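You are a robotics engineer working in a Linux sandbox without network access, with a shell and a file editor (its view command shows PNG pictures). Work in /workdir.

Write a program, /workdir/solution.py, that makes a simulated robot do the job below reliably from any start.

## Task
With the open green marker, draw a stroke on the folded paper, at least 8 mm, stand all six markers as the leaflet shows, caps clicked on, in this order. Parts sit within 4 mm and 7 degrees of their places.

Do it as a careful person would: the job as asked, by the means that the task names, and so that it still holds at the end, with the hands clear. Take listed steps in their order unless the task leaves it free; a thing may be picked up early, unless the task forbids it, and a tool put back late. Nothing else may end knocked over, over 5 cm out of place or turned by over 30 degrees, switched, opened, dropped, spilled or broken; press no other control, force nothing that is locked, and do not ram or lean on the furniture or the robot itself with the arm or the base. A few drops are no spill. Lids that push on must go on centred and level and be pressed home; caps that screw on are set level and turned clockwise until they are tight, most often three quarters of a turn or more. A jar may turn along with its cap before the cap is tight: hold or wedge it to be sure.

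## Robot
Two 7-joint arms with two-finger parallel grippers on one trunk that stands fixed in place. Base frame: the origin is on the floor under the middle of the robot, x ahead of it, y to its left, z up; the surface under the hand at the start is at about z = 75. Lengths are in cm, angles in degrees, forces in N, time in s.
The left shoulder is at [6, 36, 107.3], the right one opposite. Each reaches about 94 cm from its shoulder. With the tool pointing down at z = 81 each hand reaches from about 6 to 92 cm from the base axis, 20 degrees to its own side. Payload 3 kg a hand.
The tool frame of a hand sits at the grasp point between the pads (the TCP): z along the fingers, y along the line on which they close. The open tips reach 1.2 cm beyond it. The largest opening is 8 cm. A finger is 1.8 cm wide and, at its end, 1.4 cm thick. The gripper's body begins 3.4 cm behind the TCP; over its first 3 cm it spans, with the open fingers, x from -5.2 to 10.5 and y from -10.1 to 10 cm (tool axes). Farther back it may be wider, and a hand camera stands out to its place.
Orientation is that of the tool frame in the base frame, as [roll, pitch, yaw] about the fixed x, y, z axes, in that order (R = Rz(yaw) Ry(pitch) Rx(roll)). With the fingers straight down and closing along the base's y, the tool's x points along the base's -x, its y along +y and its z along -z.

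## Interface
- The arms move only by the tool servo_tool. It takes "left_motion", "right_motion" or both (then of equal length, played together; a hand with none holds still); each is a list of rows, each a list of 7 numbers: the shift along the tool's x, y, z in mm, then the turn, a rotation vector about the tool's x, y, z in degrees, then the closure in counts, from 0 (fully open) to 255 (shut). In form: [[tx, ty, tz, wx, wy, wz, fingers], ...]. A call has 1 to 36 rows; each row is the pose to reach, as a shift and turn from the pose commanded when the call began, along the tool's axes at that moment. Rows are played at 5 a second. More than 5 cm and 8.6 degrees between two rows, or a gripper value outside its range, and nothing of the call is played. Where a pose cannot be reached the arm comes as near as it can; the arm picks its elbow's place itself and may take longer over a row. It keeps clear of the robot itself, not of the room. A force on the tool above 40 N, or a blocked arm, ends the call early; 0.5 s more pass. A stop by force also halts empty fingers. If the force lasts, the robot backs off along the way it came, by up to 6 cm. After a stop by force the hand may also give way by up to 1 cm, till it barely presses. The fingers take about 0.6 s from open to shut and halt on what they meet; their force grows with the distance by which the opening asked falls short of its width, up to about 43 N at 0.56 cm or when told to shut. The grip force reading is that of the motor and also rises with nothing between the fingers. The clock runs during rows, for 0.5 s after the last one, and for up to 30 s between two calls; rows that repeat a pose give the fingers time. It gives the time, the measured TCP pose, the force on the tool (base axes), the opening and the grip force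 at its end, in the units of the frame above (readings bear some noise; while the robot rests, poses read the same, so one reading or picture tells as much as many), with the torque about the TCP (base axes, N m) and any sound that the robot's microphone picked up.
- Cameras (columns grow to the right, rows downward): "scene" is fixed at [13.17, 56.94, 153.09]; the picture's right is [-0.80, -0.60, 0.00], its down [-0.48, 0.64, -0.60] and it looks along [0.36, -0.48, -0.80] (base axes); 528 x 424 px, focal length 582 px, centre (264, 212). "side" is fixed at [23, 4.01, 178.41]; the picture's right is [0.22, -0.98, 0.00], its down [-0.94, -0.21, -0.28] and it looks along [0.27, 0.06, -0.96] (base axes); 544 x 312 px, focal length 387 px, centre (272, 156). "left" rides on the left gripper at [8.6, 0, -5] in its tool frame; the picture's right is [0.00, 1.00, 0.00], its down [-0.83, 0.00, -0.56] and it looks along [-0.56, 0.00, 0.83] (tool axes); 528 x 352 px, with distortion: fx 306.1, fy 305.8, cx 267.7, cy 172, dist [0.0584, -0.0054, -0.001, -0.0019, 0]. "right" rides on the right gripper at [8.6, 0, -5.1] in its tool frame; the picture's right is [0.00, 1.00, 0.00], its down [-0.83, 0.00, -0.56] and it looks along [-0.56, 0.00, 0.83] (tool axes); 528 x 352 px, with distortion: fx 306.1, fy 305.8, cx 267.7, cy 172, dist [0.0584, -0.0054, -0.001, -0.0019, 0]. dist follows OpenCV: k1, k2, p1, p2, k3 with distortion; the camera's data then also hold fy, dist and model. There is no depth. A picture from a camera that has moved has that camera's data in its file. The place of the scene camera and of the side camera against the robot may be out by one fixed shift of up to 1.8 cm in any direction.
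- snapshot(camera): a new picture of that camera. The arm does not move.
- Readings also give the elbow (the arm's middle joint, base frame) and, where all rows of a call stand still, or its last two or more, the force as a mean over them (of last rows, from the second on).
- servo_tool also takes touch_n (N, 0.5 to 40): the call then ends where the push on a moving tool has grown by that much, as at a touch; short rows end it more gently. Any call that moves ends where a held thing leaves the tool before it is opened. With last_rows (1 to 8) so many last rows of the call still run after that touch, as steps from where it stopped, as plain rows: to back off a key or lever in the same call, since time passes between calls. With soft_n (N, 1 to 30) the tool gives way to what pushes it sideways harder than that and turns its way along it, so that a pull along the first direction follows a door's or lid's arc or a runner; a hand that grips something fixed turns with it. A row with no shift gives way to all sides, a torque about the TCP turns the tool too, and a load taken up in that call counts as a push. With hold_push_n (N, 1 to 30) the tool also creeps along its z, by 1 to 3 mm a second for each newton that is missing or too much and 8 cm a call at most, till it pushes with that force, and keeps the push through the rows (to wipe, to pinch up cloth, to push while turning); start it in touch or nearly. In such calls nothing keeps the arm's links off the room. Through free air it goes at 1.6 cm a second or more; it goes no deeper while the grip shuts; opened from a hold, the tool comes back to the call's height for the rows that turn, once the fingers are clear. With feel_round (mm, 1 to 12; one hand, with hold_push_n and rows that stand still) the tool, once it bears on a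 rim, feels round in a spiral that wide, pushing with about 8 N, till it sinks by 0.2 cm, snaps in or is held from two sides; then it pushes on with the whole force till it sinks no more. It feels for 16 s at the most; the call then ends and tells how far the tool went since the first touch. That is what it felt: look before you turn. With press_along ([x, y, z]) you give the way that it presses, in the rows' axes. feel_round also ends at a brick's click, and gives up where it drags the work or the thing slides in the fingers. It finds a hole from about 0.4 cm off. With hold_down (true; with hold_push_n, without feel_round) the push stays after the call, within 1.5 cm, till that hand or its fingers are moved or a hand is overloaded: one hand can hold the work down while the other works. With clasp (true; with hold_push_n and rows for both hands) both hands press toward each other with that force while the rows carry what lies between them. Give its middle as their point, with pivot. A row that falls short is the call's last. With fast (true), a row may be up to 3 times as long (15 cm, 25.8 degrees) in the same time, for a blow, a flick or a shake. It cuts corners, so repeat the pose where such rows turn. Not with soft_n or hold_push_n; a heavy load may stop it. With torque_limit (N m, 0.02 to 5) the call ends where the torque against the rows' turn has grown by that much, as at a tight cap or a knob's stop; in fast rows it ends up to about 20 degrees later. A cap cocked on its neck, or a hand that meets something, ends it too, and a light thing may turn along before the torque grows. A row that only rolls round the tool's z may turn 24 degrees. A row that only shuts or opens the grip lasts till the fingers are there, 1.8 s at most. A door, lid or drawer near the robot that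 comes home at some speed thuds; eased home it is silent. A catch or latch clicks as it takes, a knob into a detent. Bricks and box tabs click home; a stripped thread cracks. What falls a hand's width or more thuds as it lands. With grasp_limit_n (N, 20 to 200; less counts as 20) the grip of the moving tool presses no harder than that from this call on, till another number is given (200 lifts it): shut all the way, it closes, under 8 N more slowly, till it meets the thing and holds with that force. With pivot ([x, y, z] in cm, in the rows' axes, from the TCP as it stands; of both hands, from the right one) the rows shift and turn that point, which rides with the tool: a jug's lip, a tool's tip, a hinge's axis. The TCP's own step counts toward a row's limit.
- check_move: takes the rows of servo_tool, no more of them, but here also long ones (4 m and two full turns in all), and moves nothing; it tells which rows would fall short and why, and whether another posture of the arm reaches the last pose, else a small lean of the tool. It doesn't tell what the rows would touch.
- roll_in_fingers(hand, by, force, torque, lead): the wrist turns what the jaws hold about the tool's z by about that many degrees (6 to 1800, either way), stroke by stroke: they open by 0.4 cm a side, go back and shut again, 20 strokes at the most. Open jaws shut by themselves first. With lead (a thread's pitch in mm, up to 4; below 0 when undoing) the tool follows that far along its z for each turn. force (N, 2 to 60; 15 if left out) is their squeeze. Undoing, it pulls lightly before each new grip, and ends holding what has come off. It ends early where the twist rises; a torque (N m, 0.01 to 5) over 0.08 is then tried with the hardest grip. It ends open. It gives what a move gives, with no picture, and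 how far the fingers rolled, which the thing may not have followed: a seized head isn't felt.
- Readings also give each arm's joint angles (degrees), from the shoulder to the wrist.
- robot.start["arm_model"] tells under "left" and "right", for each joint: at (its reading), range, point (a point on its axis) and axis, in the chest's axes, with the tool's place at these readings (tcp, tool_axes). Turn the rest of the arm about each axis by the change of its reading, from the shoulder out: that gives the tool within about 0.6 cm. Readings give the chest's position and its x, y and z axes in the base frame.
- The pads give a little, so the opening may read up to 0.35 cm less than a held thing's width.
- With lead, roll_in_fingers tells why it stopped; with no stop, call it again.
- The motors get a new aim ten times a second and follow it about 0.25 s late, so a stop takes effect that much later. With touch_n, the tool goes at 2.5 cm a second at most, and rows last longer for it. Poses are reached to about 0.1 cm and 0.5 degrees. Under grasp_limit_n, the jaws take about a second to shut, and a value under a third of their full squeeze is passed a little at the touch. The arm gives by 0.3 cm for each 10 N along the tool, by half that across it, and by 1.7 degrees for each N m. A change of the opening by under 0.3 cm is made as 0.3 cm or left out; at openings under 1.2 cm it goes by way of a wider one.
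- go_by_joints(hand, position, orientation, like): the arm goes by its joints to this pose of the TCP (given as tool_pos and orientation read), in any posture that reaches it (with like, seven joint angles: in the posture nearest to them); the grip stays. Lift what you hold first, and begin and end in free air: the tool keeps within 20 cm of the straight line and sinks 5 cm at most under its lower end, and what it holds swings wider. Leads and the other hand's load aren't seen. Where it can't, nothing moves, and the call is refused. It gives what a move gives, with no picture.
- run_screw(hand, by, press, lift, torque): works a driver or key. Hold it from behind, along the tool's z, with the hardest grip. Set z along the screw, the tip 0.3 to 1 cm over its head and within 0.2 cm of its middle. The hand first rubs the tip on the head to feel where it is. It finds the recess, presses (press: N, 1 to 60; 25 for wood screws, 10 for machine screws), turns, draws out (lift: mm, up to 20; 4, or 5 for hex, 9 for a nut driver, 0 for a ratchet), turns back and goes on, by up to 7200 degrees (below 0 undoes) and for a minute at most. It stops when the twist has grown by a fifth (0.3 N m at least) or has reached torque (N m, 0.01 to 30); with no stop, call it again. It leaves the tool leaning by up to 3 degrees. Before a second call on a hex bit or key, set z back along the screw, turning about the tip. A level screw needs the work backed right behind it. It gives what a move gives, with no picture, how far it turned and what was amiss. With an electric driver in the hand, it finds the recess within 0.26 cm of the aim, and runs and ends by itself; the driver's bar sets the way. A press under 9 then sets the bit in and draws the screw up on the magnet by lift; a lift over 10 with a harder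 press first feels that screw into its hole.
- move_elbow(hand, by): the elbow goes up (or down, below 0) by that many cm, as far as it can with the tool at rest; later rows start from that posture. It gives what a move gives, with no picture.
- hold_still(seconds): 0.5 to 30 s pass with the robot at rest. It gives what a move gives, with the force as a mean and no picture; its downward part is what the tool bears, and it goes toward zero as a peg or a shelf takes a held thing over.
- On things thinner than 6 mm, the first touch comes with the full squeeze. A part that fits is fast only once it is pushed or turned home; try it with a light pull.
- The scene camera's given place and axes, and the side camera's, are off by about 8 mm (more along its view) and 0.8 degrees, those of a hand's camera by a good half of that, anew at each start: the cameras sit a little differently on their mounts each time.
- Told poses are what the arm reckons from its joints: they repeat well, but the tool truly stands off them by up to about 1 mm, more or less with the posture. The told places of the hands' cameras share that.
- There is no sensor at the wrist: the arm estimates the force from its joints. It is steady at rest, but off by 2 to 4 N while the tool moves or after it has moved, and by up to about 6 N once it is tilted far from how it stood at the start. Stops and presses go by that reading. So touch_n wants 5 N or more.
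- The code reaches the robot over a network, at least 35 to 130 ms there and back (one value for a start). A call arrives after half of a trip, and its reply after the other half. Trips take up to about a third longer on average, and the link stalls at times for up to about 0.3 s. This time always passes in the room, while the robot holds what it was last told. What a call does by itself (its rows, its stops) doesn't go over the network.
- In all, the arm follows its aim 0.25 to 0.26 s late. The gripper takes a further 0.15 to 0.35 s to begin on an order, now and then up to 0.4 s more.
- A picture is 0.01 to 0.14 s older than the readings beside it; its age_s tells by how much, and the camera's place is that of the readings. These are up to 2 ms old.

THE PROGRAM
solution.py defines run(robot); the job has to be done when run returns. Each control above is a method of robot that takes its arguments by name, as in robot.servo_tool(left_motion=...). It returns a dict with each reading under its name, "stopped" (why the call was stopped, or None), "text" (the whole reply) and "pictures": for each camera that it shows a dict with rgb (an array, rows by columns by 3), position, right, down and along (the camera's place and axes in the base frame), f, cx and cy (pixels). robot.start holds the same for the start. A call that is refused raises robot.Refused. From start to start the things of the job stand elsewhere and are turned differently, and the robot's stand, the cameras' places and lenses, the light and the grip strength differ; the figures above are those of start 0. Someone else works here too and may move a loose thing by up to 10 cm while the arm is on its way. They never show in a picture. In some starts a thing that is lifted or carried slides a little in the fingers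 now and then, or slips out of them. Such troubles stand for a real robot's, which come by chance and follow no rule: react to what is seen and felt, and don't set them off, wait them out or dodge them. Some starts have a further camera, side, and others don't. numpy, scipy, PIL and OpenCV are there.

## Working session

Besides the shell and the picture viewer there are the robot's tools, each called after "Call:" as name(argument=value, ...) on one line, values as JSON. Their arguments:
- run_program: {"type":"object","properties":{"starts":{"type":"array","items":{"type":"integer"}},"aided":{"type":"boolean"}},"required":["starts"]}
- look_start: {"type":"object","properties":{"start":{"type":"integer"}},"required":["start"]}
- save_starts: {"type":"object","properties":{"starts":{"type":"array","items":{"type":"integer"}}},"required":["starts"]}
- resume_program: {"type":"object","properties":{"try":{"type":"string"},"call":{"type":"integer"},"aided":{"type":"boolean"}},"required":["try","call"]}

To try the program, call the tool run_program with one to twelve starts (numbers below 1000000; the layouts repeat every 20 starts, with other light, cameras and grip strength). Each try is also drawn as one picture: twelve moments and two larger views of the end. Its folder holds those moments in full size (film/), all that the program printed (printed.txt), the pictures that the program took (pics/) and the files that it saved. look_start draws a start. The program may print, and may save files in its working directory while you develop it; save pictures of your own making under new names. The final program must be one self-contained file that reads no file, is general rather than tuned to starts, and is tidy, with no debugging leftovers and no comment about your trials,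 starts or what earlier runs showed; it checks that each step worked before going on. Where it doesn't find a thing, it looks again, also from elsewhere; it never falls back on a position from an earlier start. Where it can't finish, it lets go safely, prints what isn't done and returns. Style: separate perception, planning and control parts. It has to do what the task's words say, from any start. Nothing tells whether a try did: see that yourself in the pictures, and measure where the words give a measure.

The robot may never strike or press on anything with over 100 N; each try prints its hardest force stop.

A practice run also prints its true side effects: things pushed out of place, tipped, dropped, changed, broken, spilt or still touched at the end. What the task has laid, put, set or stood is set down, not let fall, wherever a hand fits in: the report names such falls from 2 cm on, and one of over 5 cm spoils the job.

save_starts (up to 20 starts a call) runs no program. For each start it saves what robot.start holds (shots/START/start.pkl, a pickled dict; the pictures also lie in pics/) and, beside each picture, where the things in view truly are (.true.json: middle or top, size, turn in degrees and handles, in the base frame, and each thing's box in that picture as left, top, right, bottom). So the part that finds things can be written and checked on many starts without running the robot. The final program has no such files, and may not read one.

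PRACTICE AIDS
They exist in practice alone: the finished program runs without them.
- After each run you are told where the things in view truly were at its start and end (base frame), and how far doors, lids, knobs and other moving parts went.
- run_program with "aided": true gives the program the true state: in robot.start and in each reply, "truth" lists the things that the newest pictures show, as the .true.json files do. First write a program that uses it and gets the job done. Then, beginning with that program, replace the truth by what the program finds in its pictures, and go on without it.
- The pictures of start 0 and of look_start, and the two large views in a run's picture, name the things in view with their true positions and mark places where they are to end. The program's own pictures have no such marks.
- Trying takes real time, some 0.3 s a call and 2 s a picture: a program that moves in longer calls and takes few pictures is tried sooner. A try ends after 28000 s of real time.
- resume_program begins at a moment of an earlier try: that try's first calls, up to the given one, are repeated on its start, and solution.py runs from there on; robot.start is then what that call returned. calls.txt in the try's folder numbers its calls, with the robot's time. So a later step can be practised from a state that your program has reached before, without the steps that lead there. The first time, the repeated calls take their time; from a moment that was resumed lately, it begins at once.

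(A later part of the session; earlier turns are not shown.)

```bash
cd /workdir && cat src/45_observe.py src/50_job.py
```

```text
# ======================================================================================
# Looking round: brings the cameras to their views and keeps the world up to date
# ======================================================================================

class Observer:
    FOUND = 0.5

    def __init__(self, robot, mover, world):
        self.robot = robot
        self.mover = mover
        self.arms = mover.arms
        self.world = world
        self.mounts = {hand: [inverse(self.arms.pose(hand)) @ told_pose(robot.start["pictures"][hand])] for hand in HANDS}
        self.cameras = {hand: Camera(self.mounts[hand][0]) for hand in HANDS}
        self.loose = {}
        self.lost = {}

    def snap(self, hand):
        self.arms.settle()
        data = self.robot.snapshot(camera=hand)["pictures"][hand]
        self.mounts[hand].append(inverse(self.arms.pose(hand)) @ told_pose(data))
        mean = np.mean(self.mounts[hand], axis=0)
        self.cameras[hand].mount = pose_of(mean[:3, 3], Rotation.from_matrix(mean[:3, :3]).as_matrix())
        return Picture(data, self.cameras[hand], self.arms.opening(hand))

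    def view(self, hand, target, options, solids=()):
        """A picture of the target from the first (distance, yaw, slant) that is free, or None."""
        camera, planner = self.cameras[hand], self.mover.planner
        for option in options:
            pose = camera.tool_for_view(target, *option)
            if (planner.hand_gap(pose, planner.shape(hand))[0] > 0.7
                    and in_sight((pose @ camera.mount)[:3, 3], target - 0.7 * UP, solids) and self.mover.go(hand, pose)):
                return self.snap(hand)
        return None

    def overview(self, hand, target, distance=36):
        return self.view(hand, target, [(distance, 0, 5), (distance + 5, 0, 18), (distance, 0, -15), (distance, 180, 10)])

    # ---- The stand ----

    def survey(self):
        """Finds the stand and the leaflet, and the true places of both hand cameras."""
        world = self.world
        self.find_stand("left")
        behind = apply(world.stand.pose, [10, 6, -5])
        picture = self.view("left", behind, [(d, world.stand.yaw, slant) for d in (44, 50) for slant in (30, 15)])
        for hand in ("right", "left"):
            world.leaflet = (picture and spot_leaflet(picture, world.stand)
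                             or leaflet_room(world.stand.pose @ pose_of([8, 0, -5]), 90))
            if not any(self.calibrate(hand) for _ in range(3)):
                raise Setback("the %s camera could not be calibrated" % hand)
        world.floor = world.stand.floor
        world.board = world.stand.pose @ pose_of([BOARD_OFFSET, 0, -2 * STAND_HALF[2]])

    def find_stand(self, hand):
        world = self.world
        height = world.floor + 2 * STAND_HALF[2]
        places = [(60, 0), (70, 0), (48, 0), (62, -20), (62, 20)]
        for x, y in ([world.stand.pose[:2, 3]] if world.stand else []) + places:
            picture = self.view(hand, np.array([x, y, height]), [(42, 0, 20), (42, 0, 35)])
            stand = picture and spot_stand(picture, height)
            if stand:
                self.move_stand(stand)
                return picture
        raise Setback("the stand was not found")

    def move_stand(self, stand):
        """Takes a new place of the stand, and with it of all that stands in it."""
        for name, part in self.world.parts.items():
            if name not in self.loose:
                self.world.parts[name] = part.moved(stand.pose @ inverse(self.world.stand.pose))
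        self.world.stand = stand

    def calibrate(self, hand):
        camera, pictures = self.cameras[hand], [self.find_stand(hand)]
        stand = self.world.stand
        for distance, yaw, slant in ((26, -110, 20), (25, -60, 35), (24, 0, 45), (22, 0, 10), (25, 50, 25),
                                     (26, 100, 5), (26, 170, -20), (28, 180, -50)):
            options = [(distance + more, stand.yaw + yaw * SIDE[hand], slant) for more in (0, 6)]
            pictures.append(self.view(hand, apply(stand.pose, [-1, 0, 0]), options))
        pictures = [picture for picture in pictures if picture]
        for slack in (1.8, 0.5):
            sightings = [(picture, sight_dots(picture, stand, slack=slack)) for picture in pictures]
            sightings = [sighting for sighting in sightings if len(sighting[1]) >= 3]
            if len(sightings) < max(4, len(pictures) - 4 * slack):
                return False
            fix, stand, error = calibrate(stand, sightings)
            if error > 0.15 * slack:
                return False
            camera.fix = fix
            camera.cast = colour_cast([picture for picture, _ in sightings], stand)
        self.move_stand(stand)
        return True

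    def check_stand(self, picture, solids=()):
        stand = refit_stand(picture, self.world.stand, [part.solid for part in self.world.parts.values()] + list(solids))
        if stand:
            self.move_stand(stand)
        return stand is not None

    # ---- The paper ----

    def find_paper(self):
        world = self.world
        for x, y in ((-7, 0), (-5, 10), (-5, -10), (-14, 0)):
            picture = self.overview("left" if y >= 0 else "right", apply(world.board, [x, y, 0]))
            world.paper = picture and spot_paper(picture, world.floor, world.solids())
            if world.paper:
                return
        raise Setback("the paper was not found")

    # ---- Markers and caps ----

    def update_loose(self, picture):
        """Notes where the loose parts in a picture lie now."""
        world = self.world
        for name, (kind, colour) in self.loose.items():
            known, solids = world.parts.get(name), world.solids([name])
            if known and (picture.shows(known.spine, solids).mean() < 0.6
                          or fit_part([picture], known, resting(known, world.floor), solids, 0.2)[1] > self.FOUND):
                continue
            found = spot_parts(picture, kind, colour, world.floor, solids)
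            if found and found[0][1] > 0.62:
                self.note(found[0][0])

    def note(self, part):
        world = self.world
        if part.kind != "cap" and part.name not in world.cradles:
            raised = part.lowest > world.floor + 0.25
            world.cradles[part.name] = cradle_under(part, world.floor) if raised else []
        world.parts[part.name] = part

    def find(self, name):
        """Finds a loose part and measures it from close by."""
        world = self.world
        places = [apply(world.board, [x, y, 1]) for x, y in
                  ((2, 26), (2, -26), (-2, 0), (14, 0), (-9, 20), (-9, -20), (12, 24), (12, -24), (2, 45), (2, -45))]
        hint = world.parts[name].centre if name in world.parts else self.lost.get(name)
        if hint is not None:
            places = [hint] + sorted(places, key=lambda place: norm(place - hint))
        for place in places:
            picture = self.overview(nearer_hand(place), place)
            if picture is None:
                continue
            self.update_loose(picture)
            refuted = []
            for guess, share in spot_parts(picture, *self.loose[name], world.floor, world.solids([name])):
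                if share > 0.42 and all(norm(guess.centre - spot) > 2 for spot in refuted):
                    part = self.inspect(guess)
                    if part:
                        return part
                    refuted.append(guess.centre)
        raise Setback("the %s was not found" % name)

    def inspect(self, guess):
        world, hand = self.world, nearer_hand(guess.centre)
        solids, yaw = world.solids([guess.name]), heading(guess.axis)
        self.note(guess)
        if guess.kind == "cap":
            pictures = [self.view(hand, guess.centre, [(d, a, 5) for d in (16, 21, 28) for a in (0, 90, -90, 180)], solids)]
        else:
            pictures = [self.view(hand, guess.centre + level(yaw + 90) * aside,
                                  [(d, a, 8) for d in (20, 28) for a in (0, 90, 180)]) for aside in (-7, 7)]
        pictures = [picture for picture in pictures if picture]
        part, share = fit_loose(pictures, guess, world.floor, solids) if pictures else (guess, 0)
        if share < self.FOUND:
            del world.parts[guess.name]
            return None
        if part.kind == "cap":
            part = self.orient_cap(hand, part, pictures, solids)
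        world.parts[part.name] = part
        return part

    def orient_cap(self, hand, cap, pictures, solids):
        """Looks at a cap from both ends to tell which is open."""
        self.world.parts[cap.name] = cap
        lying = abs(cap.axis[2]) < 0.7
        for end, about in ((cap.foot, 0), (cap.top, 180)) if lying else ((cap.centre + UP, 0),):
            options = [(distance, heading(cap.axis) * lying + about + aside, slant)
                       for distance, slant in ((12, 56), (12, 47), (14, 40), (20, 38))[2 * (not lying):]
                       for aside in ((0, 20, -20) if lying else (0, 60, -60))]
            pictures += filter(None, [self.view(hand, end, options, solids)])
        cap, _ = fit_part(pictures, cap, resting(cap, self.world.floor, 0.5), solids, 0.3)
        if sum(hollowness(picture, cap, solids) for picture in pictures) < 0:
            cap = replace(cap, axis=-cap.axis)
        return fit_part(pictures, cap, resting(cap, self.world.floor, 0.5), solids, 0.2)[0]

    def check_hold(self, hand, spread=(1.0, 0.02, 15.0)):
        """Sees with the hand's own camera where the part lies in the fingers now, and returns the picture."""
        picture = self.snap(hand)
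        held = self.arms.held[hand]
        if self.arms.opening(hand) < 1.0:
            raise Setback("the %s slipped out of the fingers" % held.name)
        if abs(held.axis[1]) < 0.7:
            held, share = fit_held(picture, picture.tool, held, spread)
            if share > 0.4:
                self.arms.held[hand] = held
        return picture

    def measure_hold(self, hand):
        """As check_hold, after the other hand has seen from the side how the part leans."""
        arms, world = self.arms, self.world
        tool, held = arms.pose(hand), arms.held[hand]
        yaw = heading(tool[:3, 1] * tool[1, 1] * SIDE[hand])
        options = [(distance, yaw + aside, slant) for distance in (29, 36) for slant in (72, 60) for aside in (0, -20, 20)]
        picture = self.view(OTHER[hand], apply(tool, held.centre), options, world.solids())
        if picture:
            solids = world.solids() + hand_outline(tool, arms.opening(hand))
            held, share = fit_held(picture, tool, held, (1.0, 0.5, 15.0), solids)
            LOG("side", held)
            if share > self.FOUND:
                arms.held[hand] = held
                return self.check_hold(hand, (0.1, 0.1, 0.05))
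        return self.check_hold(hand)
# ======================================================================================
# The job
# ======================================================================================

class Job:
    TRIES = 3
    TOUCH = 6.0
    PEN_SLOPE = 32.0
    PEN_FORCE = 1.6
    STROKE = 2.2

    def __init__(self, robot):
        self.troubles = (Setback, robot.Refused)
        self.world = World()
        self.arms = Arms(robot)
        self.planner = Planner(robot.start, self.world, self.arms)
        self.handling = Handling(self.planner)
        self.mover = Mover(self.arms, self.planner)
        self.observer = Observer(robot, self.mover, self.world)
        self.observer.loose = {c + " marker": ("capped" if c == "purple" else "open", c) for c in COLOURS}
        self.observer.loose.update({c + " cap": ("cap", c) for c in COLOURS if c != "purple"})

    # ---- Taking and laying down ----

    def holder(self):
        return next((hand for hand in HANDS if self.arms.held[hand] is not None), None)

    def fetch(self, name):
        """Gets a part into a hand so that it can go to its place, and returns that hand."""
        for _ in range(4):
            hand = self.holder()
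            if hand is None:
                part = self.observer.find(name)
                choice = self.handling.direct(part) or self.handling.indirect(part)
                if choice is None:
                    raise Setback("there is no room to grip the %s" % name)
                hand = choice[0]
                self.take(part, *choice)
            held = self.arms.held[hand]
            if held.name == name and is_deliverable(held) and self.handling.delivery(hand, held):
                return hand
            self.lay_down(hand)
        raise Setback("the %s could not be gripped the right way round" % name)

    def take(self, part, hand, grasp):
        arms, world = self.arms, self.world
        self.mover.withdraw(hand)
        arms.set_opening(hand, grasp.opening)
        if not self.mover.go(hand, shifted(grasp.pose, 4.2 * UP), [grasp.pose]):
            raise Setback("there is no way to the %s" % part.name)
        seen, share = fit_part([self.observer.snap(hand)], part, near_to(part), world.solids([part.name]), 0.4)
        LOG("pre", part.name, seen.centre - part.centre, share)
        if share < 0.3 or norm(seen.centre - part.centre) > 0.4:
            raise Setback("the %s is no longer where it was" % part.name)
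        if not arms.move_exactly(hand, grasp.pose, 2.5, touch_n=Mover.BUMP):
            raise Setback("the fingers met something beside the %s" % part.name)
        arms.set_opening(hand, 0)
        arms.settle()
        if abs(arms.opening(hand) + 0.15 - gripped_width(grasp.held)) > 0.45:
            arms.set_opening(hand, grasp.opening)
            raise Setback("the fingers missed the %s" % part.name)
        arms.held[hand] = between_pads(part.moved(inverse(arms.pose(hand))))
        del world.parts[part.name]
        LOG("gripped", arms.held[hand], arms.opening(hand))
        arms.shift(hand, 2.5 * UP, 3.0)
        self.observer.check_hold(hand)

    def let_go(self, hand, part, opening):
        self.arms.set_opening(hand, opening)
        self.arms.settle()
        self.arms.held[hand] = None
        self.world.parts[part.name] = part

    def clear_out(self, hand):
        self.mover.withdraw(hand)
        if self.arms.held[hand] is None and self.arms.closure[hand] > 0:
            rise = self.planner.headroom(self.arms.pose(hand), hand_balls(FULL_OPENING))
            if rise:
                self.arms.shift(hand, rise * UP)
            self.arms.set_opening(hand, FULL_OPENING)

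    def lay_down(self, hand):
        held, near = self.arms.held[hand], self.arms.pose(hand)[:3, 3]
        place = self.handling.better_place(hand, held, near) or next(self.handling.lay_downs(hand, held, near), None)
        if place is None or not self.mover.go(hand, shifted(place[0], 2.0 * UP), [place[0]]):
            raise Setback("there is no place to lay down the %s" % held.name)
        self.arms.move(hand, place[0], 1.0, touch_n=self.TOUCH)
        self.let_go(hand, place[1], gripped_width(held) + 1.3)
        self.arms.shift(hand, 4 * UP, 4.0)
        self.clear_out(hand)

    # ---- The stroke ----

    def draw(self):
        arms, world = self.arms, self.world
        self.observer.find_paper()
        hand = self.fetch("green marker")
        paper = world.paper
        way = level(heading(paper.pose[:3, 0] * np.sign(paper.pose[0, 0])))
        middle = paper.pose[:3, 3]
        start = middle + way * self.STROKE / 2
        axis = turn(np.cross(UP, way), self.PEN_SLOPE) @ way

        def pen_at(point):
            held = arms.held[hand]
            goal = replace(held, centre=point - axis * held.length / 2, axis=axis)
            return tool_placing(held, goal, tool_rotation(heading(way) + 180))
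        if not self.mover.go(hand, pen_at(start + 3 * UP), [pen_at(start)]):
            raise Setback("there is no way to the paper")
        picture = self.observer.check_hold(hand)
        if not is_paper(picture, paper, middle, [arms.held[hand].moved(picture.tool).solid]):
            raise Setback("the paper is no longer where it was")
        arms.move_exactly(hand, pen_at(start + 0.8 * UP), 2.0, touch_n=self.TOUCH)
        arms.move(hand, pen_at(start + 0.5 * UP), 0.5)
        free = arms.force(hand)[2]
        for k in range(16):
            arms.shift(hand, -0.06 * UP, 0.3)
            LOG("pen", arms.held[hand].moved(arms.pose(hand)).top, arms.force(hand))
            if arms.force(hand)[2] - free > self.PEN_FORCE:
                break
        arms.shift(hand, -self.STROKE * way, 1.0)
        LOG("pen", arms.held[hand].moved(arms.pose(hand)).top, arms.force(hand))
        arms.shift(hand, 1.0 * UP, 2.0)
        arms.move(hand, pen_at(middle + 4 * UP + 6 * way + 3 * np.cross(UP, way)), 5.0)
        picture = self.observer.check_hold(hand)
        length = stroke_length(picture, middle, "green", [arms.held[hand].moved(picture.tool).solid])
        LOG("stroke", length)

    # ---- Markers into the stand ----

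    def bring(self, hand):
        delivery = self.handling.delivery(hand, self.arms.held[hand])
        if delivery is None or not self.mover.go(hand, delivery.before, [delivery.over, delivery.seated]):
            raise Setback("there is no way to the stand")
        return self.observer.measure_hold(hand)

    def line_up(self, hand, offset=(0, 0, 0)):
        """Holds the part just over its place, until a look at it asks for no more change."""
        def wanted():
            held = self.arms.held[hand]
            goal, depth = seat_of(held, self.world)
            return shifted(tool_placing(held, goal, self.arms.pose(hand)[:3, :3]), (depth + HOVER) * goal.axis + offset)
        for _ in range(3):
            before = self.arms.held[hand]
            if not self.arms.move_exactly(hand, wanted(), 5.0):
                raise Setback("the arm was stopped over the stand")
            self.observer.check_hold(hand)
            if norm(self.arms.held[hand].foot - before.foot) < 0.1:
                return

    def stand_marker(self, colour):
        arms, world = self.arms, self.world
        hand = self.fetch(colour + " marker")
        picture = self.bring(hand)
        old = world.stand
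        if not self.observer.check_stand(picture, [arms.held[hand].moved(picture.tool).solid]):
            LOG("stand not seen")
        LOG("stand", world.stand.hole(colour) - old.hole(colour))
        self.line_up(hand)
        for depth, speed in ((HOVER + 1.0, 0.5), (HOLE_DEPTH - 1.3, 1.5), (0.6, 0.4)):
            free = arms.shift(hand, -depth * UP, speed, touch_n=self.TOUCH)
            LOG("in", arms.held[hand].moved(arms.pose(hand)).foot - world.stand.hole(colour), arms.force(hand), arms.reading["stopped"])
            if not free:
                break
        self.observer.check_hold(hand)
        self.let_go(hand, arms.held[hand].moved(arms.pose(hand)), RELEASE_OPENING)
        del self.observer.loose[colour + " marker"]
        arms.step(hand, pose_of([0, 0, -6]), 4.0)
        self.clear_out(hand)
        self.observer.snap(hand)

    # ---- Caps onto the markers ----

    def put_cap(self, colour):
        arms, world = self.arms, self.world
        name = colour + " marker"
        hand = self.fetch(colour + " cap")
        picture = self.bring(hand)
        LOG("hollow", hollowness(picture, arms.held[hand].moved(picture.tool)))
        marker, share = fit_standing([picture], world.parts[name], world.stand,
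                                     world.solids([name]) + [arms.held[hand].moved(picture.tool).solid])
        LOG("standing", marker, marker.top - world.stand.hole(colour), share)
        world.parts[name] = marker
        self.line_up(hand)
        arms.shift(hand, -2.0 * marker.axis, 1.0, touch_n=self.TOUCH)
        for k in range(22):
            free = arms.shift(hand, -0.12 * marker.axis, 0.5)
            LOG("on", arms.held[hand].moved(arms.pose(hand)).foot - marker.at(CAP_SEAT), arms.force(hand), arms.reading["stopped"], arms.clicks)
            if not free or arms.force(hand)[2] > 28:
                break
        self.observer.check_hold(hand)
        self.let_go(hand, arms.held[hand].moved(arms.pose(hand)), RELEASE_OPENING)
        del self.observer.loose[colour + " cap"]
        arms.step(hand, pose_of([0, 0, -6]), 4.0)
        self.clear_out(hand)
        self.observer.snap(hand)

    def attempt(self, step, *what):
        for _ in range(self.TRIES):
            try:
                step(*what)
                return True
            except self.troubles as trouble:
                print("Once more, as", trouble)
                self.recover()
        return False

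    def recover(self):
        arms = self.arms
        arms.settle(1.0)
        for hand in HANDS:
            if arms.held[hand] is not None and arms.opening(hand) < 1.0:
                self.observer.lost[arms.held[hand].name] = np.array([*arms.pose(hand)[:2, 3], self.world.floor + RADIUS])
                arms.held[hand] = None
            self.clear_out(hand)


def run(robot):
    job = Job(robot)
    job.observer.survey()
    job.attempt(job.draw)
    for colour in ("green", "black", "blue"):
        job.attempt(job.stand_marker, colour)
    for colour in ("blue", "green", "black"):
        job.attempt(job.put_cap, colour)
```

```bash
cd /workdir && cat src/20_see.py src/22_parts.py
```

```text
# ======================================================================================
# Perception
# ======================================================================================

# Colours as (log red/green, log blue/green), and the share of that at which a pixel begins to count.
CHROMA = {"blue": ((-0.45, 1.03), 0.25), "red": ((1.3, -0.08), 0.25), "green": ((-1.2, -0.47), 0.23),
          "orange": ((0.65, -1.0), 0.46), "purple": ((0.57, 1.05), 0.2)}
WOOD = np.array([0.18, -0.36])


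def ramp(value, low, high):
    return np.clip((value - low) / (high - low), 0, 1)


def chroma_of(rgb):
    logs = np.log(rgb + 3)
    return logs[..., [0, 2]] - logs[..., 1:2]


def sample(image, pixels):
    flat = np.asarray(pixels, np.float32).reshape(len(pixels), -1, 2)
    found = cv2.remap(image, flat, None, cv2.INTER_LINEAR, borderMode=cv2.BORDER_REPLICATE)
    return found.reshape(np.shape(pixels)[:-1] + image.shape[2:])


@dataclass
class Camera:
    """A hand camera: its told place on the tool, the error of that place, and its colour cast."""
    mount: np.ndarray
    fix: np.ndarray = field(default_factory=lambda: np.eye(4))
    cast: np.ndarray = field(default_factory=lambda: np.zeros(2))

    def tool_for_view(self, target, distance, yaw, slant):
        """The tool pose that looks at the target toward yaw, slanted from straight down."""
        along = self.mount[:3, 2]
        rotation = tool_rotation(yaw, slant - np.degrees(np.arctan2(-along[0], along[2])))
        return pose_of(target - rotation @ (distance * along + self.mount[:3, 3]), rotation)


def told_pose(data):
    axes = np.column_stack([data["right"], data["down"], data["along"]])
    return pose_of(data["position"], Rotation.from_matrix(axes).as_matrix())


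def hand_outline(tool, opening):
    """The fingers and the palm, as far as they hide things from a camera."""
    found = [Solid(tool @ pose_of([0, 0, -7.8]), np.array([2.2, 10.3, 4.2]), 0.15)]
    for side in (-1, 1):
        found.append(Solid(tool @ pose_of([0, side * (opening / 2 + 0.8), 0.1]), np.array([0.9, 0.7, 1.0]), 0.14))
        found.append(Solid(tool @ pose_of([0, side * (opening / 2 + 1.8), -2.3]), np.array([1.1, 0.9, 1.4]), 0.14))
    return found


class Picture:
    def __init__(self, data, camera, opening):
        self.camera = camera
        self.told = told_pose(data)
        self.opening = opening
        self.rgb = np.asarray(data["rgb"], np.float32)
        self.focal = np.array([data["f"], data.get("fy", data["f"])])
        self.middle = np.array([data["cx"], data["cy"]])
        self.lens = np.array(data.get("dist", np.zeros(5)), float)

    @property
    def pose(self):
        return self.told @ self.camera.fix

    @property
    def eye(self):
        return self.pose[:3, 3]

    @property
    def tool(self):
        return self.told @ inverse(self.camera.mount)

    def project(self, points, pose=None):
        local = apply(inverse(self.pose if pose is None else pose), points)
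        flat = np.clip(local[..., :2] / np.maximum(local[..., 2:], 1e-3), -2, 2)
        x, y = flat[..., 0], flat[..., 1]
        k1, k2, p1, p2, k3 = self.lens
        r2 = x * x + y * y
        gain = 1 + r2 * (k1 + r2 * (k2 + r2 * k3))
        bent = np.stack([x * gain + 2 * p1 * x * y + p2 * (r2 + 2 * x * x),
                         y * gain + p1 * (r2 + 2 * y * y) + 2 * p2 * x * y], -1)
        return bent * self.focal + self.middle

    def on_level(self, pixels, height):
        matrix = np.array([[self.focal[0], 0, self.middle[0]], [0, self.focal[1], self.middle[1]], [0, 0, 1]])
        flat = cv2.undistortPoints(np.array(pixels, float).reshape(-1, 1, 2), matrix, self.lens)[:, 0]
        rays = np.column_stack([flat, np.ones(len(flat))]) @ self.pose[:3, :3].T
        return self.eye + rays * (height - self.eye[2]) / np.minimum(rays[:, 2:], -1e-3)

    def scale(self, point):
        """Pixels to a cm at that point."""
        return self.focal[0] / max(2.0, (point - self.eye) @ self.pose[:3, 2])

    def read(self, pixels):
        return sample(self.rgb, pixels)

    def shows(self, points, solids=(), border=4):
        pixels = self.project(points)
        inside = ((pixels > border) & (pixels < np.array(self.rgb.shape[1::-1]) - border)).all(-1)
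        return inside & in_sight(self.eye, points, hand_outline(self.tool, self.opening) + list(solids))

    def likeness(self, rgb, colour):
        """From 0 to 1: how much these pixel values look like a colour other than black."""
        ideal, onset = CHROMA[colour]
        chroma = chroma_of(rgb) - self.camera.cast
        along = chroma @ unit(ideal)
        off = np.abs(chroma @ unit([-ideal[1], ideal[0]])) / np.maximum(along, 0.05)
        return ramp(along / norm(ideal), onset, onset + 0.18) * ramp(off, 0.55, 0.38)


def in_sight(eye, points, solids):
    """Which points no solid hides from the eye."""
    free = np.ones(np.shape(points)[:-1], bool)
    for solid in solids:
        origin = (eye - solid.pose[:3, 3]) @ solid.pose[:3, :3]
        way = (points - eye) @ solid.pose[:3, :3] + 1e-9
        half = solid.half + solid.radius
        a, b = (-half - origin) / way, (half - origin) / way
        enter, leave = np.minimum(a, b).max(-1), np.maximum(a, b).min(-1)
        free &= (enter > leave) | (enter > 1) | (leave < 0)
    return free


def find_edges(picture, pixels, normals, colour, reach):
    """Where a coloured area ends along each outward normal: offsets in pixels, and their weights."""
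    steps = np.arange(-2 * int(reach + 6), 2 * int(reach + 6) + 1) / 2
    line = pixels[:, None] + steps[:, None] * normals[:, None]
    across = (normals[:, ::-1] * [1, -1])[:, None]
    rgb = np.mean([picture.read(line + k * across) for k in (-1.2, 0, 1.2)], axis=0)
    slope = np.linalg.norm(gaussian_filter1d(rgb, 2.0, axis=1, order=1), axis=-1)
    calm = uniform_filter1d(rgb, 5, axis=1)
    inner, outer = np.roll(calm, 5, axis=1), np.roll(calm, -5, axis=1)
    if colour == "black":
        dark, light = inner.mean(-1) + 3, outer.mean(-1) + 3
        usual = np.percentile(dark[:, np.abs(steps + 2) <= 2], 60)
        sign = ramp(light / dark, 1.05, 1.6) * ramp(dark / usual, 2.2, 1.4)
    else:
        fading = ramp((chroma_of(inner) - chroma_of(outer)) @ unit(CHROMA[colour][0]), 0.05, 0.25)
        sign = np.maximum(picture.likeness(inner, colour) - picture.likeness(outer, colour), 0.6 * fading)
    before, after = np.roll(slope, 1, axis=1), np.roll(slope, -1, axis=1)
    peak = (slope >= before) & (slope > after) & (np.abs(steps) <= reach)
    worth = peak * sign * np.sqrt(np.minimum(1, 6 * slope / (calm.mean(-1) + 6)))
    best = np.arange(len(pixels)), np.argmax(worth * np.exp(-0.7 * (steps / reach) ** 2), axis=1)
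    nudge = 0.25 * (after[best] - before[best]) / np.maximum(2 * slope[best] - before[best] - after[best], 1e-6)
    weights = np.where(worth[best] > 0.2, worth[best], 0)
    return np.where(weights > 0, steps[best[1]] + nudge, 0), weights


def blobs(mask, least=6):
    """The middles and areas of the connected patches of a mask."""
    _, _, stats, middles = cv2.connectedComponentsWithStats(mask.astype(np.uint8))
    keep = 1 + np.flatnonzero(stats[1:, cv2.CC_STAT_AREA] >= least)
    return middles[keep], stats[keep, cv2.CC_STAT_AREA]


def circle(count):
    return np.array([level(a) for a in np.arange(count) * 360 / count])


# ---- The stand, and the cameras' true places ----

def spot_stand(picture, height):
    """A first place of the stand, from a row of coloured dots on wood with holes on one side."""
    soft = cv2.GaussianBlur(picture.rgb, (0, 0), 0.8)
    names, spots = [], []
    for colour in CHROMA:
        for pixel, area in zip(*blobs(picture.likeness(soft, colour) > 0.6)):
            spot = picture.on_level(pixel, height)[0]
            rim = picture.project(spot + DOT_RADIUS * circle(12)).astype(np.float32)
            round_it = np.median(chroma_of(picture.read(picture.project(spot + 1.2 * circle(12)))), axis=0)
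            if 0.25 < area / max(cv2.contourArea(rim), 1) < 2.6 and norm(round_it - picture.camera.cast - WOOD) < 0.3:
                names.append(colour)
                spots.append(spot)
    spots, best = np.array(spots), {}
    for a, b in itertools.combinations(spots, 2):
        count = round(norm(b - a) / HOLE_PITCH)
        if count in (4, 5) and abs(norm(b - a) / count / HOLE_PITCH - 1) < 0.1:
            gaps = np.linalg.norm(spots - (a + np.arange(count + 1)[:, None, None] * (b - a) / count), axis=-1)
            row = {names[gap.argmin()]: k for k, gap in enumerate(gaps) if gap.min() < 0.7}
            if len(row) > len(best):
                best, first, pitch = row, a, (b - a) / count
    if len(best) < len(CHROMA):
        return None
    options = []
    for black in set(range(max(best.values()) - 5, 6)) - set(best.values()):
        slots = {**best, "black": black}
        for sense in (-1, 1):
            pose = pose_of(first + pitch * np.mean(list(slots.values())), turn(UP, heading(sense * pitch) + 90))
            options.append(Stand(pose @ pose_of([-DOT_OFFSET, 0, 0]), tuple(sorted(slots, key=slots.get)[::sense])))
    return max(options, key=lambda stand: wood_share(picture, stand))


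def wood_share(picture, stand):
    """How much of the supposed top face looks like the wood between the dots."""
    def look(rows):
        spots = apply(stand.pose, [[x, y, 0] for x in rows for y in (-13, -9, -4.5, 0, 4.5, 9, 13)])
        return picture.read(picture.project(spots))
    wood = np.median(look([DOT_OFFSET]), axis=0)
    alike = np.linalg.norm(chroma_of(look([DOT_OFFSET, 0.5, 2.8])) - chroma_of(wood), axis=1) < 0.12
    dark = [stand.hole(c) for c in stand.order] + [stand.dot("black")] * 3
    ring = picture.read(picture.project(np.array(dark)[:, None] + 1.5 * circle(12)))
    sunk = picture.read(picture.project(dark)).mean(-1) < 0.7 * np.percentile(ring.mean(-1), 30, axis=1)
    return alike.mean() + sunk.mean()


def sight_dots(picture, stand, solids=(), slack=0.5):
    """The pixel in the middle of each dot that shows whole, within `slack` of where it is expected."""
    found, drift, ring = {}, [], circle(32)
    ticks = np.arange(-slack - DOT_RADIUS, slack + DOT_RADIUS, 0.1)
    patch = np.array([[x, y, 0] for x in ticks for y in ticks])
    for colour in list(CHROMA) + ["black"]:
        spot = stand.dot(colour)
        if colour != "black":
            mass = picture.likeness(picture.read(picture.project(spot + patch)), colour)
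            if not 80 < mass.sum() < 260:
                continue
            spot = spot + mass @ patch / mass.sum()
        elif drift:
            spot = spot + np.median(drift, axis=0)
        if not picture.shows(spot + DOT_RADIUS * ring, solids).all():
            continue
        design = np.column_stack([ring[:, :2], np.ones(len(ring))])
        for reach in (0.4, 0.2, 0.12):
            pixels = picture.project(spot + DOT_RADIUS * ring)
            outward = (picture.project(spot + (DOT_RADIUS + 0.01) * ring) - pixels) / 0.01
            offsets, weights = find_edges(picture, pixels, unit(outward), colour, 1.5 + reach * picture.scale(spot))
            offsets, trust = offsets / np.linalg.norm(outward, axis=1), weights
            for _ in range(4):
                change = np.linalg.lstsq(design * trust[:, None], offsets * trust, rcond=None)[0]
                rest = offsets - design @ change
                trust = weights / (1 + (rest / 0.04) ** 2)
            spot = spot + [change[0], change[1], 0]
        if np.mean((weights > 0) & (np.abs(rest) < 0.07)) > 0.75 and abs(change[2]) < 0.1:
            found[colour] = picture.project(spot)
            drift.append(spot - stand.dot(colour))
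    return found


def nudged(stand, change):
    return replace(stand, pose=pose_of(stand.pose[:3, 3] + change[:3], turn(UP, stand.yaw + change[3])))


def small_pose(change):
    return pose_of(change[:3], Rotation.from_rotvec(change[3:], degrees=True).as_matrix())


def dot_errors(stand, picture, dots, pose=None):
    """How far the dots are seen from where they should be, in cm across the line of sight."""
    errors = picture.project([stand.dot(c) for c in dots], pose) - np.array(list(dots.values()))
    return errors.ravel() / picture.scale(stand.pose[:3, 3])


def calibrate(stand, sightings):
    """Fits a camera's true place and the stand to dots seen from many sides.

    Returns the camera's fix, the stand and the remaining error.
    """
    def errors(x):
        moved, fix = nudged(stand, x[:4]), small_pose(x[4:])
        return np.concatenate([dot_errors(moved, p, dots, p.told @ fix) for p, dots in sightings] + [0.08 * x[4:]])
    fit = least_squares(errors, np.zeros(10), loss="soft_l1", f_scale=0.1)
    return small_pose(fit.x[4:]), nudged(stand, fit.x[:4]), float(np.sqrt(np.mean(fit.fun[:-6] ** 2)))


def refit_stand(picture, stand, solids):
    """The stand as one picture shows it, if it is still about where it was; else None."""
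    dots = sight_dots(picture, stand, solids, 0.8)
    if len(dots) < 3:
        return None
    fit = least_squares(lambda x: np.append(dot_errors(nudged(stand, x), picture, dots), x[2:] * [0.3, 0.01]), np.zeros(4))
    return nudged(stand, fit.x) if np.abs(fit.fun).max() < 0.12 else None


def colour_cast(pictures, stand):
    spots = apply(stand.pose, [[x, y, 0] for x in (-2.6, -1.8, -1.0) for y in (-9, -4.5, 0, 4.5, 9)])
    seen = np.vstack([p.read(p.project(spots))[p.shows(spots)] for p in pictures])
    return np.median(chroma_of(seen), axis=0) - WOOD


# ---- Markers and caps ----

# Radius over the distance from the foot. Between the two ends of BARREL a marker is white.
BARREL = (1.6, 10.0)
BODY = [(0.0, 0.0), (0.01, 0.7), (0.1, 0.8), (BARREL[0], 0.8), (BARREL[1], 0.8), (11.0, 0.8), (11.1, 0.7)]
PROFILE = {"open": np.array(BODY + [(11.11, 0.55), (12.1, 0.55), (12.99, 0.3), (13.0, 0.22),
                                    (13.4, 0.21), (13.68, 0.13), (13.79, 0.05), (13.8, 0.0)]),
           "capped": np.array(BODY + [(11.11, 0.81), (14.35, 0.81), (14.49, 0.66), (14.5, 0.0)]),
           "cap": np.array([(0.0, 0.0), (0.01, 0.8), (3.25, 0.81), (3.39, 0.66), (3.4, 0.0)])}


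def meets_colour(kind, eye, points):
    """Which rays from the eye through the points first meet a part where it is coloured, in its frame."""
    (s, r), (ds, dr) = PROFILE[kind][:-1].T, np.diff(PROFILE[kind], axis=0).T
    ray = points - eye
    base, gain = r + (eye[2] - s) * dr / ds, ray[:, 2:] * dr / ds
    a = (ray[:, :2] ** 2).sum(1, keepdims=True) - gain ** 2
    b = (ray[:, :2] @ eye[:2])[:, None] - base * gain
    square = b * b - a * (eye[:2] @ eye[:2] - base ** 2)
    t = (np.array([-1, 1])[:, None, None] * np.sqrt(np.maximum(square, 0)) - b) / a
    along = eye[2] + t * ray[:, 2:]
    first = np.where((square >= 0) & (t > 0) & (along >= s) & (along <= s + ds), t, 99).min((0, 2))
    along = eye[2] + first * ray[:, 2]
    return (first < 99) & ((kind == "cap") | (along < BARREL[0]) | (along > BARREL[1]))


def outline(picture, part, solids=()):
    """Points on the edges of a part's coloured areas, their pixels, and the outward normals there."""
    frame = pose_of(part.foot, axes_along(part.axis))
    eye = apply(inverse(frame), picture.eye)
    pitch = float(np.clip(2.5 / picture.scale(part.centre), 0.07, 0.3))
    points, tangents = [], []
    for (s0, r0), (s1, r1) in zip(PROFILE[part.kind], PROFILE[part.kind][1:]):
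        if r0 > 0:
            ring = circle(int(2 * np.pi * r0 / pitch) + 3)
            points.append(r0 * ring + s0 * UP)
            tangents.append(np.cross(UP, ring))
        cosine = (r0 + (eye[2] - s0) * (r1 - r0) / (s1 - s0)) / max(norm(eye[:2]), 1e-6)
        for sense in (-1, 1) if abs(cosine) < 1 and s1 - s0 > pitch else ():
            out = level(heading(eye) + sense * np.degrees(np.arccos(cosine)))
            line = np.linspace(r0 * out + s0 * UP, r1 * out + s1 * UP, int((s1 - s0) / pitch) + 2)
            points.append(line[1:-1])
            tangents.append(unit(np.diff(line[1:], axis=0)))
    points, tangents = np.vstack(points), np.vstack(tangents)
    sideways = 0.008 * unit(np.cross(tangents, points - eye))
    a, b = (meets_colour(part.kind, eye, points + k * sideways) for k in (-1, 1))
    keep = (a != b) & picture.shows(apply(frame, points), solids)
    pixels, onward, outward = (picture.project(apply(frame, p[keep])) for p in (
        points, points + 0.01 * tangents, points + sideways * np.where(a, 1, -1)[:, None]))
    normals = unit(onward - pixels)[:, ::-1] * [1, -1]
    normals *= np.sign((normals * (outward - pixels)).sum(1))[:, None]
    return apply(frame, points[keep]), pixels, normals


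def jog(part, change):
    """A small motion about a part's middle."""
    return pose_of(part.centre) @ small_pose(change) @ pose_of(-part.centre)


def edge_equations(picture, part, solids, reach):
    """For each point of the outline: how a jog moves it, where its edge is seen, and a weight."""
    points, pixels, normals = outline(picture, part, solids)
    if not len(points):
        return []
    offsets, weights = find_edges(picture, pixels, normals, part.colour, 1.5 + reach * picture.scale(part.centre))
    slopes = np.column_stack([((picture.project(apply(jog(part, step), points)) - pixels) * normals).sum(1)
                              for step in np.eye(6) * 0.01]) / 0.01
    return np.column_stack([slopes, offsets, weights])


def fit_part(pictures, part, prior, solids=(), reach=0.6):
    """Moves a part onto its edges in the pictures. `prior` gives a pose's misfit in standard deviations.

    Returns the part and the share of its outline that was found.
    """
    for reach in np.geomspace(reach, 0.08, 6):
        tables = [edge_equations(picture, part, solids, reach) for picture in pictures]
        tables = [table for table in tables if len(table) >= 8]
        if not tables:
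            return part, 0.0
        rows = np.vstack(tables)
        slopes, offsets = rows[:, :6], rows[:, 6]
        weights = rows[:, 7] * np.concatenate([np.full(len(t), 8 / np.sqrt(len(t) + 20)) for t in tables])
        misfit = prior(part)
        pulls = np.column_stack([prior(part.moved(jog(part, step))) - misfit for step in np.eye(6) * 0.01]) / 0.01
        damping = np.diag([1, 1, 1] + [part.length / 120] * 3) * 0.5 / reach
        change, tolerance = np.zeros(6), 0.6 + 2 * np.median(np.abs(offsets))
        for _ in range(5):
            trust = weights / np.sqrt(1 + ((offsets - slopes @ change) / tolerance) ** 2)
            change = np.linalg.lstsq(np.vstack([slopes * trust[:, None], pulls, damping]),
                                     np.concatenate([offsets * trust, -misfit, np.zeros(6)]), rcond=None)[0]
            tolerance = max(0.6, 0.7 * tolerance)
        part = part.moved(jog(part, change))
    near = 0.9 + 0.03 * max(picture.scale(part.centre) for picture in pictures)
    return part, float(np.mean((weights > 0) & (np.abs(offsets - slopes @ change) < near)))


def resting(part, floor, slack=1.0):
    """The prior of a part that lies or stands as this one does, on the floor or a little over it."""
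    if abs(part.axis[2]) > 0.7:
        return lambda p: np.array([(p.centre[2] - floor - p.length / 2) / 0.4, *p.axis[:2] / 0.04]) / slack
    lift = 0.0 if part.kind == "cap" else 0.5
    return lambda p: np.array([(p.centre[2] - floor - lift - RADIUS) / 0.4, p.axis[2] / 0.04]) / slack


def near_to(part):
    """The prior of a part that may have been pushed along the floor."""
    return lambda p: np.concatenate([(p.centre - part.centre) / [0.5, 0.5, 0.05], (p.axis - part.axis) / [0.1, 0.1, 0.01]])


def fit_loose(pictures, guess, floor, solids):
    """A loose part from several pictures, whichever way round fits best."""
    starts = [guess, replace(guess, axis=-guess.axis, centre=guess.at(sum(BARREL) - guess.length / 2))]
    if guess.kind == "cap":
        starts = [guess] + [part for part, _ in spot_parts(pictures[0], "cap", guess.colour, floor, solids)[:2]
                            if norm(part.centre - guess.centre) < 2.5]
    return max((fit_part(pictures, start, resting(start, floor, 2.0), solids) for start in starts), key=lambda f: f[1])


def fit_held(picture, tool, held, spread, solids=(), search=True):
    """The part between a tool's fingers, in that tool's frame, and the share of its outline found.

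    `spread` tells how far it may have slid along itself and across, and turned, in the pads' plane.
    """
    pivot = -held.foot @ held.axis
    axes = np.array([held.axis, np.cross(held.axis, [0, 1, 0]), [0, 1, 0]])

    def prior(part):
        now = part.moved(inverse(tool))
        return np.concatenate([axes @ (now.at(pivot) - held.at(pivot)) / [spread[0], spread[1], 0.08],
                               np.degrees(axes[1:] @ now.axis) / [spread[2], 0.5]])

    best = held, 0.0
    for slide, twist in itertools.product((0, -0.8, 0.8), (0, -10, 10)) if search else [(0, 0)]:
        start = held.moved(tool @ pose_of(slide * held.axis, turn([0, 1, 0], twist)))
        part, share = fit_part([picture], start, prior, solids, 0.5)
        if share > best[1] + 0.04:
            best = part.moved(inverse(tool)), share
    return best


def fit_standing(pictures, marker, stand, solids):
    """A marker whose foot is in its hole, where it may lean a little."""
    bottom = stand.hole(marker.colour) - HOLE_DEPTH * UP

    def prior(part):
        return np.concatenate([(part.foot - bottom) / [0.1, 0.1, 0.1], part.axis[:2] / 0.05])
    return fit_part(pictures, marker, prior, solids)


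def colour_mass(picture, colour, scale):
    """From 0 to 1 for each pixel: how much it looks like a small thing of that colour."""
    soft = cv2.GaussianBlur(picture.rgb, (0, 0), 1.0)
    if colour != "black":
        return picture.likeness(soft, colour).astype(np.float32)
    bright = soft.max(-1) + 2
    disc = cv2.getStructuringElement(cv2.MORPH_ELLIPSE, (int(1.6 * scale) * 2 + 1,) * 2)
    return ramp(bright / cv2.morphologyEx(bright, cv2.MORPH_CLOSE, disc), 0.7, 0.4)


def stencil(kind):
    """Places (along the axis from the middle, across it) that have a part's colour, and places that don't."""
    if kind == "cap":
        inside = [(a, b) for a in (-1.3, -0.6, 0, 0.6, 1.3) for b in (-0.5, 0, 0.5)]
        outside = [(a, b) for a in (-1.2, 0, 1.2) for b in (-1.3, 1.3)] + [(a, b) for a in (-2.4, 2.4) for b in (-0.4, 0.4)]
        return [np.array(inside)], [np.array(outside[:6]), np.array(outside[6:])]
    half = LENGTH[kind] / 2
    ends = [np.array([(s - half, b) for s in row for b in (-0.3, 0.3)]) for row in ((0.5, 1.1), (10.5, 11.3, 12.2))]
    return ends, [np.array([(s - half, b) for s in (2.3, 3, 4, 5) for b in (-0.3, 0.3)])]


def spot_parts(picture, kind, colour, floor, solids):
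    """Lying or standing parts of one kind and colour in a picture, each with the share of its outline found."""
    height = floor + (0.85 if kind == "cap" else 1.3)
    scale = picture.scale(picture.on_level(picture.middle, height)[0])
    mass = colour_mass(picture, colour, scale)
    smooth = cv2.GaussianBlur(mass, (0, 0), 0.5 * scale)
    peaks = (smooth > 0.35) & (smooth >= cv2.dilate(smooth, np.ones((int(scale) * 2 + 1,) * 2)))
    if not peaks.any():
        return []
    seeds = picture.on_level(blobs(peaks, 1)[0], height)
    ways = circle(24)[:12] if kind == "cap" else circle(180)
    back = np.array([-0.5, 0, 0.5]) if kind == "cap" else np.arange(10.4, 13.1, 0.5) - LENGTH[kind] / 2
    guesses = []
    for seed in seeds[picture.shows(seeds, solids)]:
        centres = seed - back[:, None, None] * ways

        def share(places):
            spots = centres[:, :, None] + places[:, :1] * ways[:, None] + places[:, 1:] * np.cross(UP, ways)[:, None]
            return sample(mass, picture.project(spots)).mean(-1)
        inside, outside = stencil(kind)
        score = np.min([share(p) for p in inside], axis=0) - np.mean([share(p) for p in outside], axis=0)
        i, j = np.unravel_index(score.argmax(), score.shape)
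        guesses.append((score[i, j], Part(kind, colour, centres[i, j], ways[j])))
    guesses = [part for score, part in sorted(guesses, key=lambda g: -g[0])[:4] if score > 0.25]
    if kind == "cap":
        guesses += [replace(g, centre=picture.on_level(picture.project(g.centre), floor + g.length / 2)[0], axis=UP)
                    for g in guesses]
    fits = [fit_part([picture], g, resting(g, floor), solids) for g in guesses]
    return sorted(((part, share * np.sqrt(picture.shows(part.spine, solids).mean())) for part, share in fits
                   if all(solid.distance(part.spine).min() > 0.45 for solid in solids)), key=lambda f: -f[1])


def hollowness(picture, cap, solids=()):
    """Above 0 where the cap's foot looks open or its top shut, below 0 where it is the other way round."""
    facing = unit(picture.eye - cap.centre) @ cap.axis
    end = cap.top if facing > 0 else cap.foot
    ring = circle(24) @ axes_along(cap.axis).T
    middle, rim = (end + np.multiply.outer(radii, ring) for radii in ((0.1, 0.18, 0.26, 0.34, 0.42), (0.64, 0.68, 0.72)))
    if abs(facing) < 0.5 or picture.shows(rim, solids).mean() < 0.9:
        return 0.0
    inner, outer = (np.percentile(uniform_filter1d(picture.read(picture.project(p)).mean((0, 2)), 7, mode="wrap"),
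                                  [0, 50]) + 1 for p in (middle, rim))
    return float(-np.sign(facing) * np.clip(np.log(outer / inner).mean() / 0.22 - 1, -1, 2))
```

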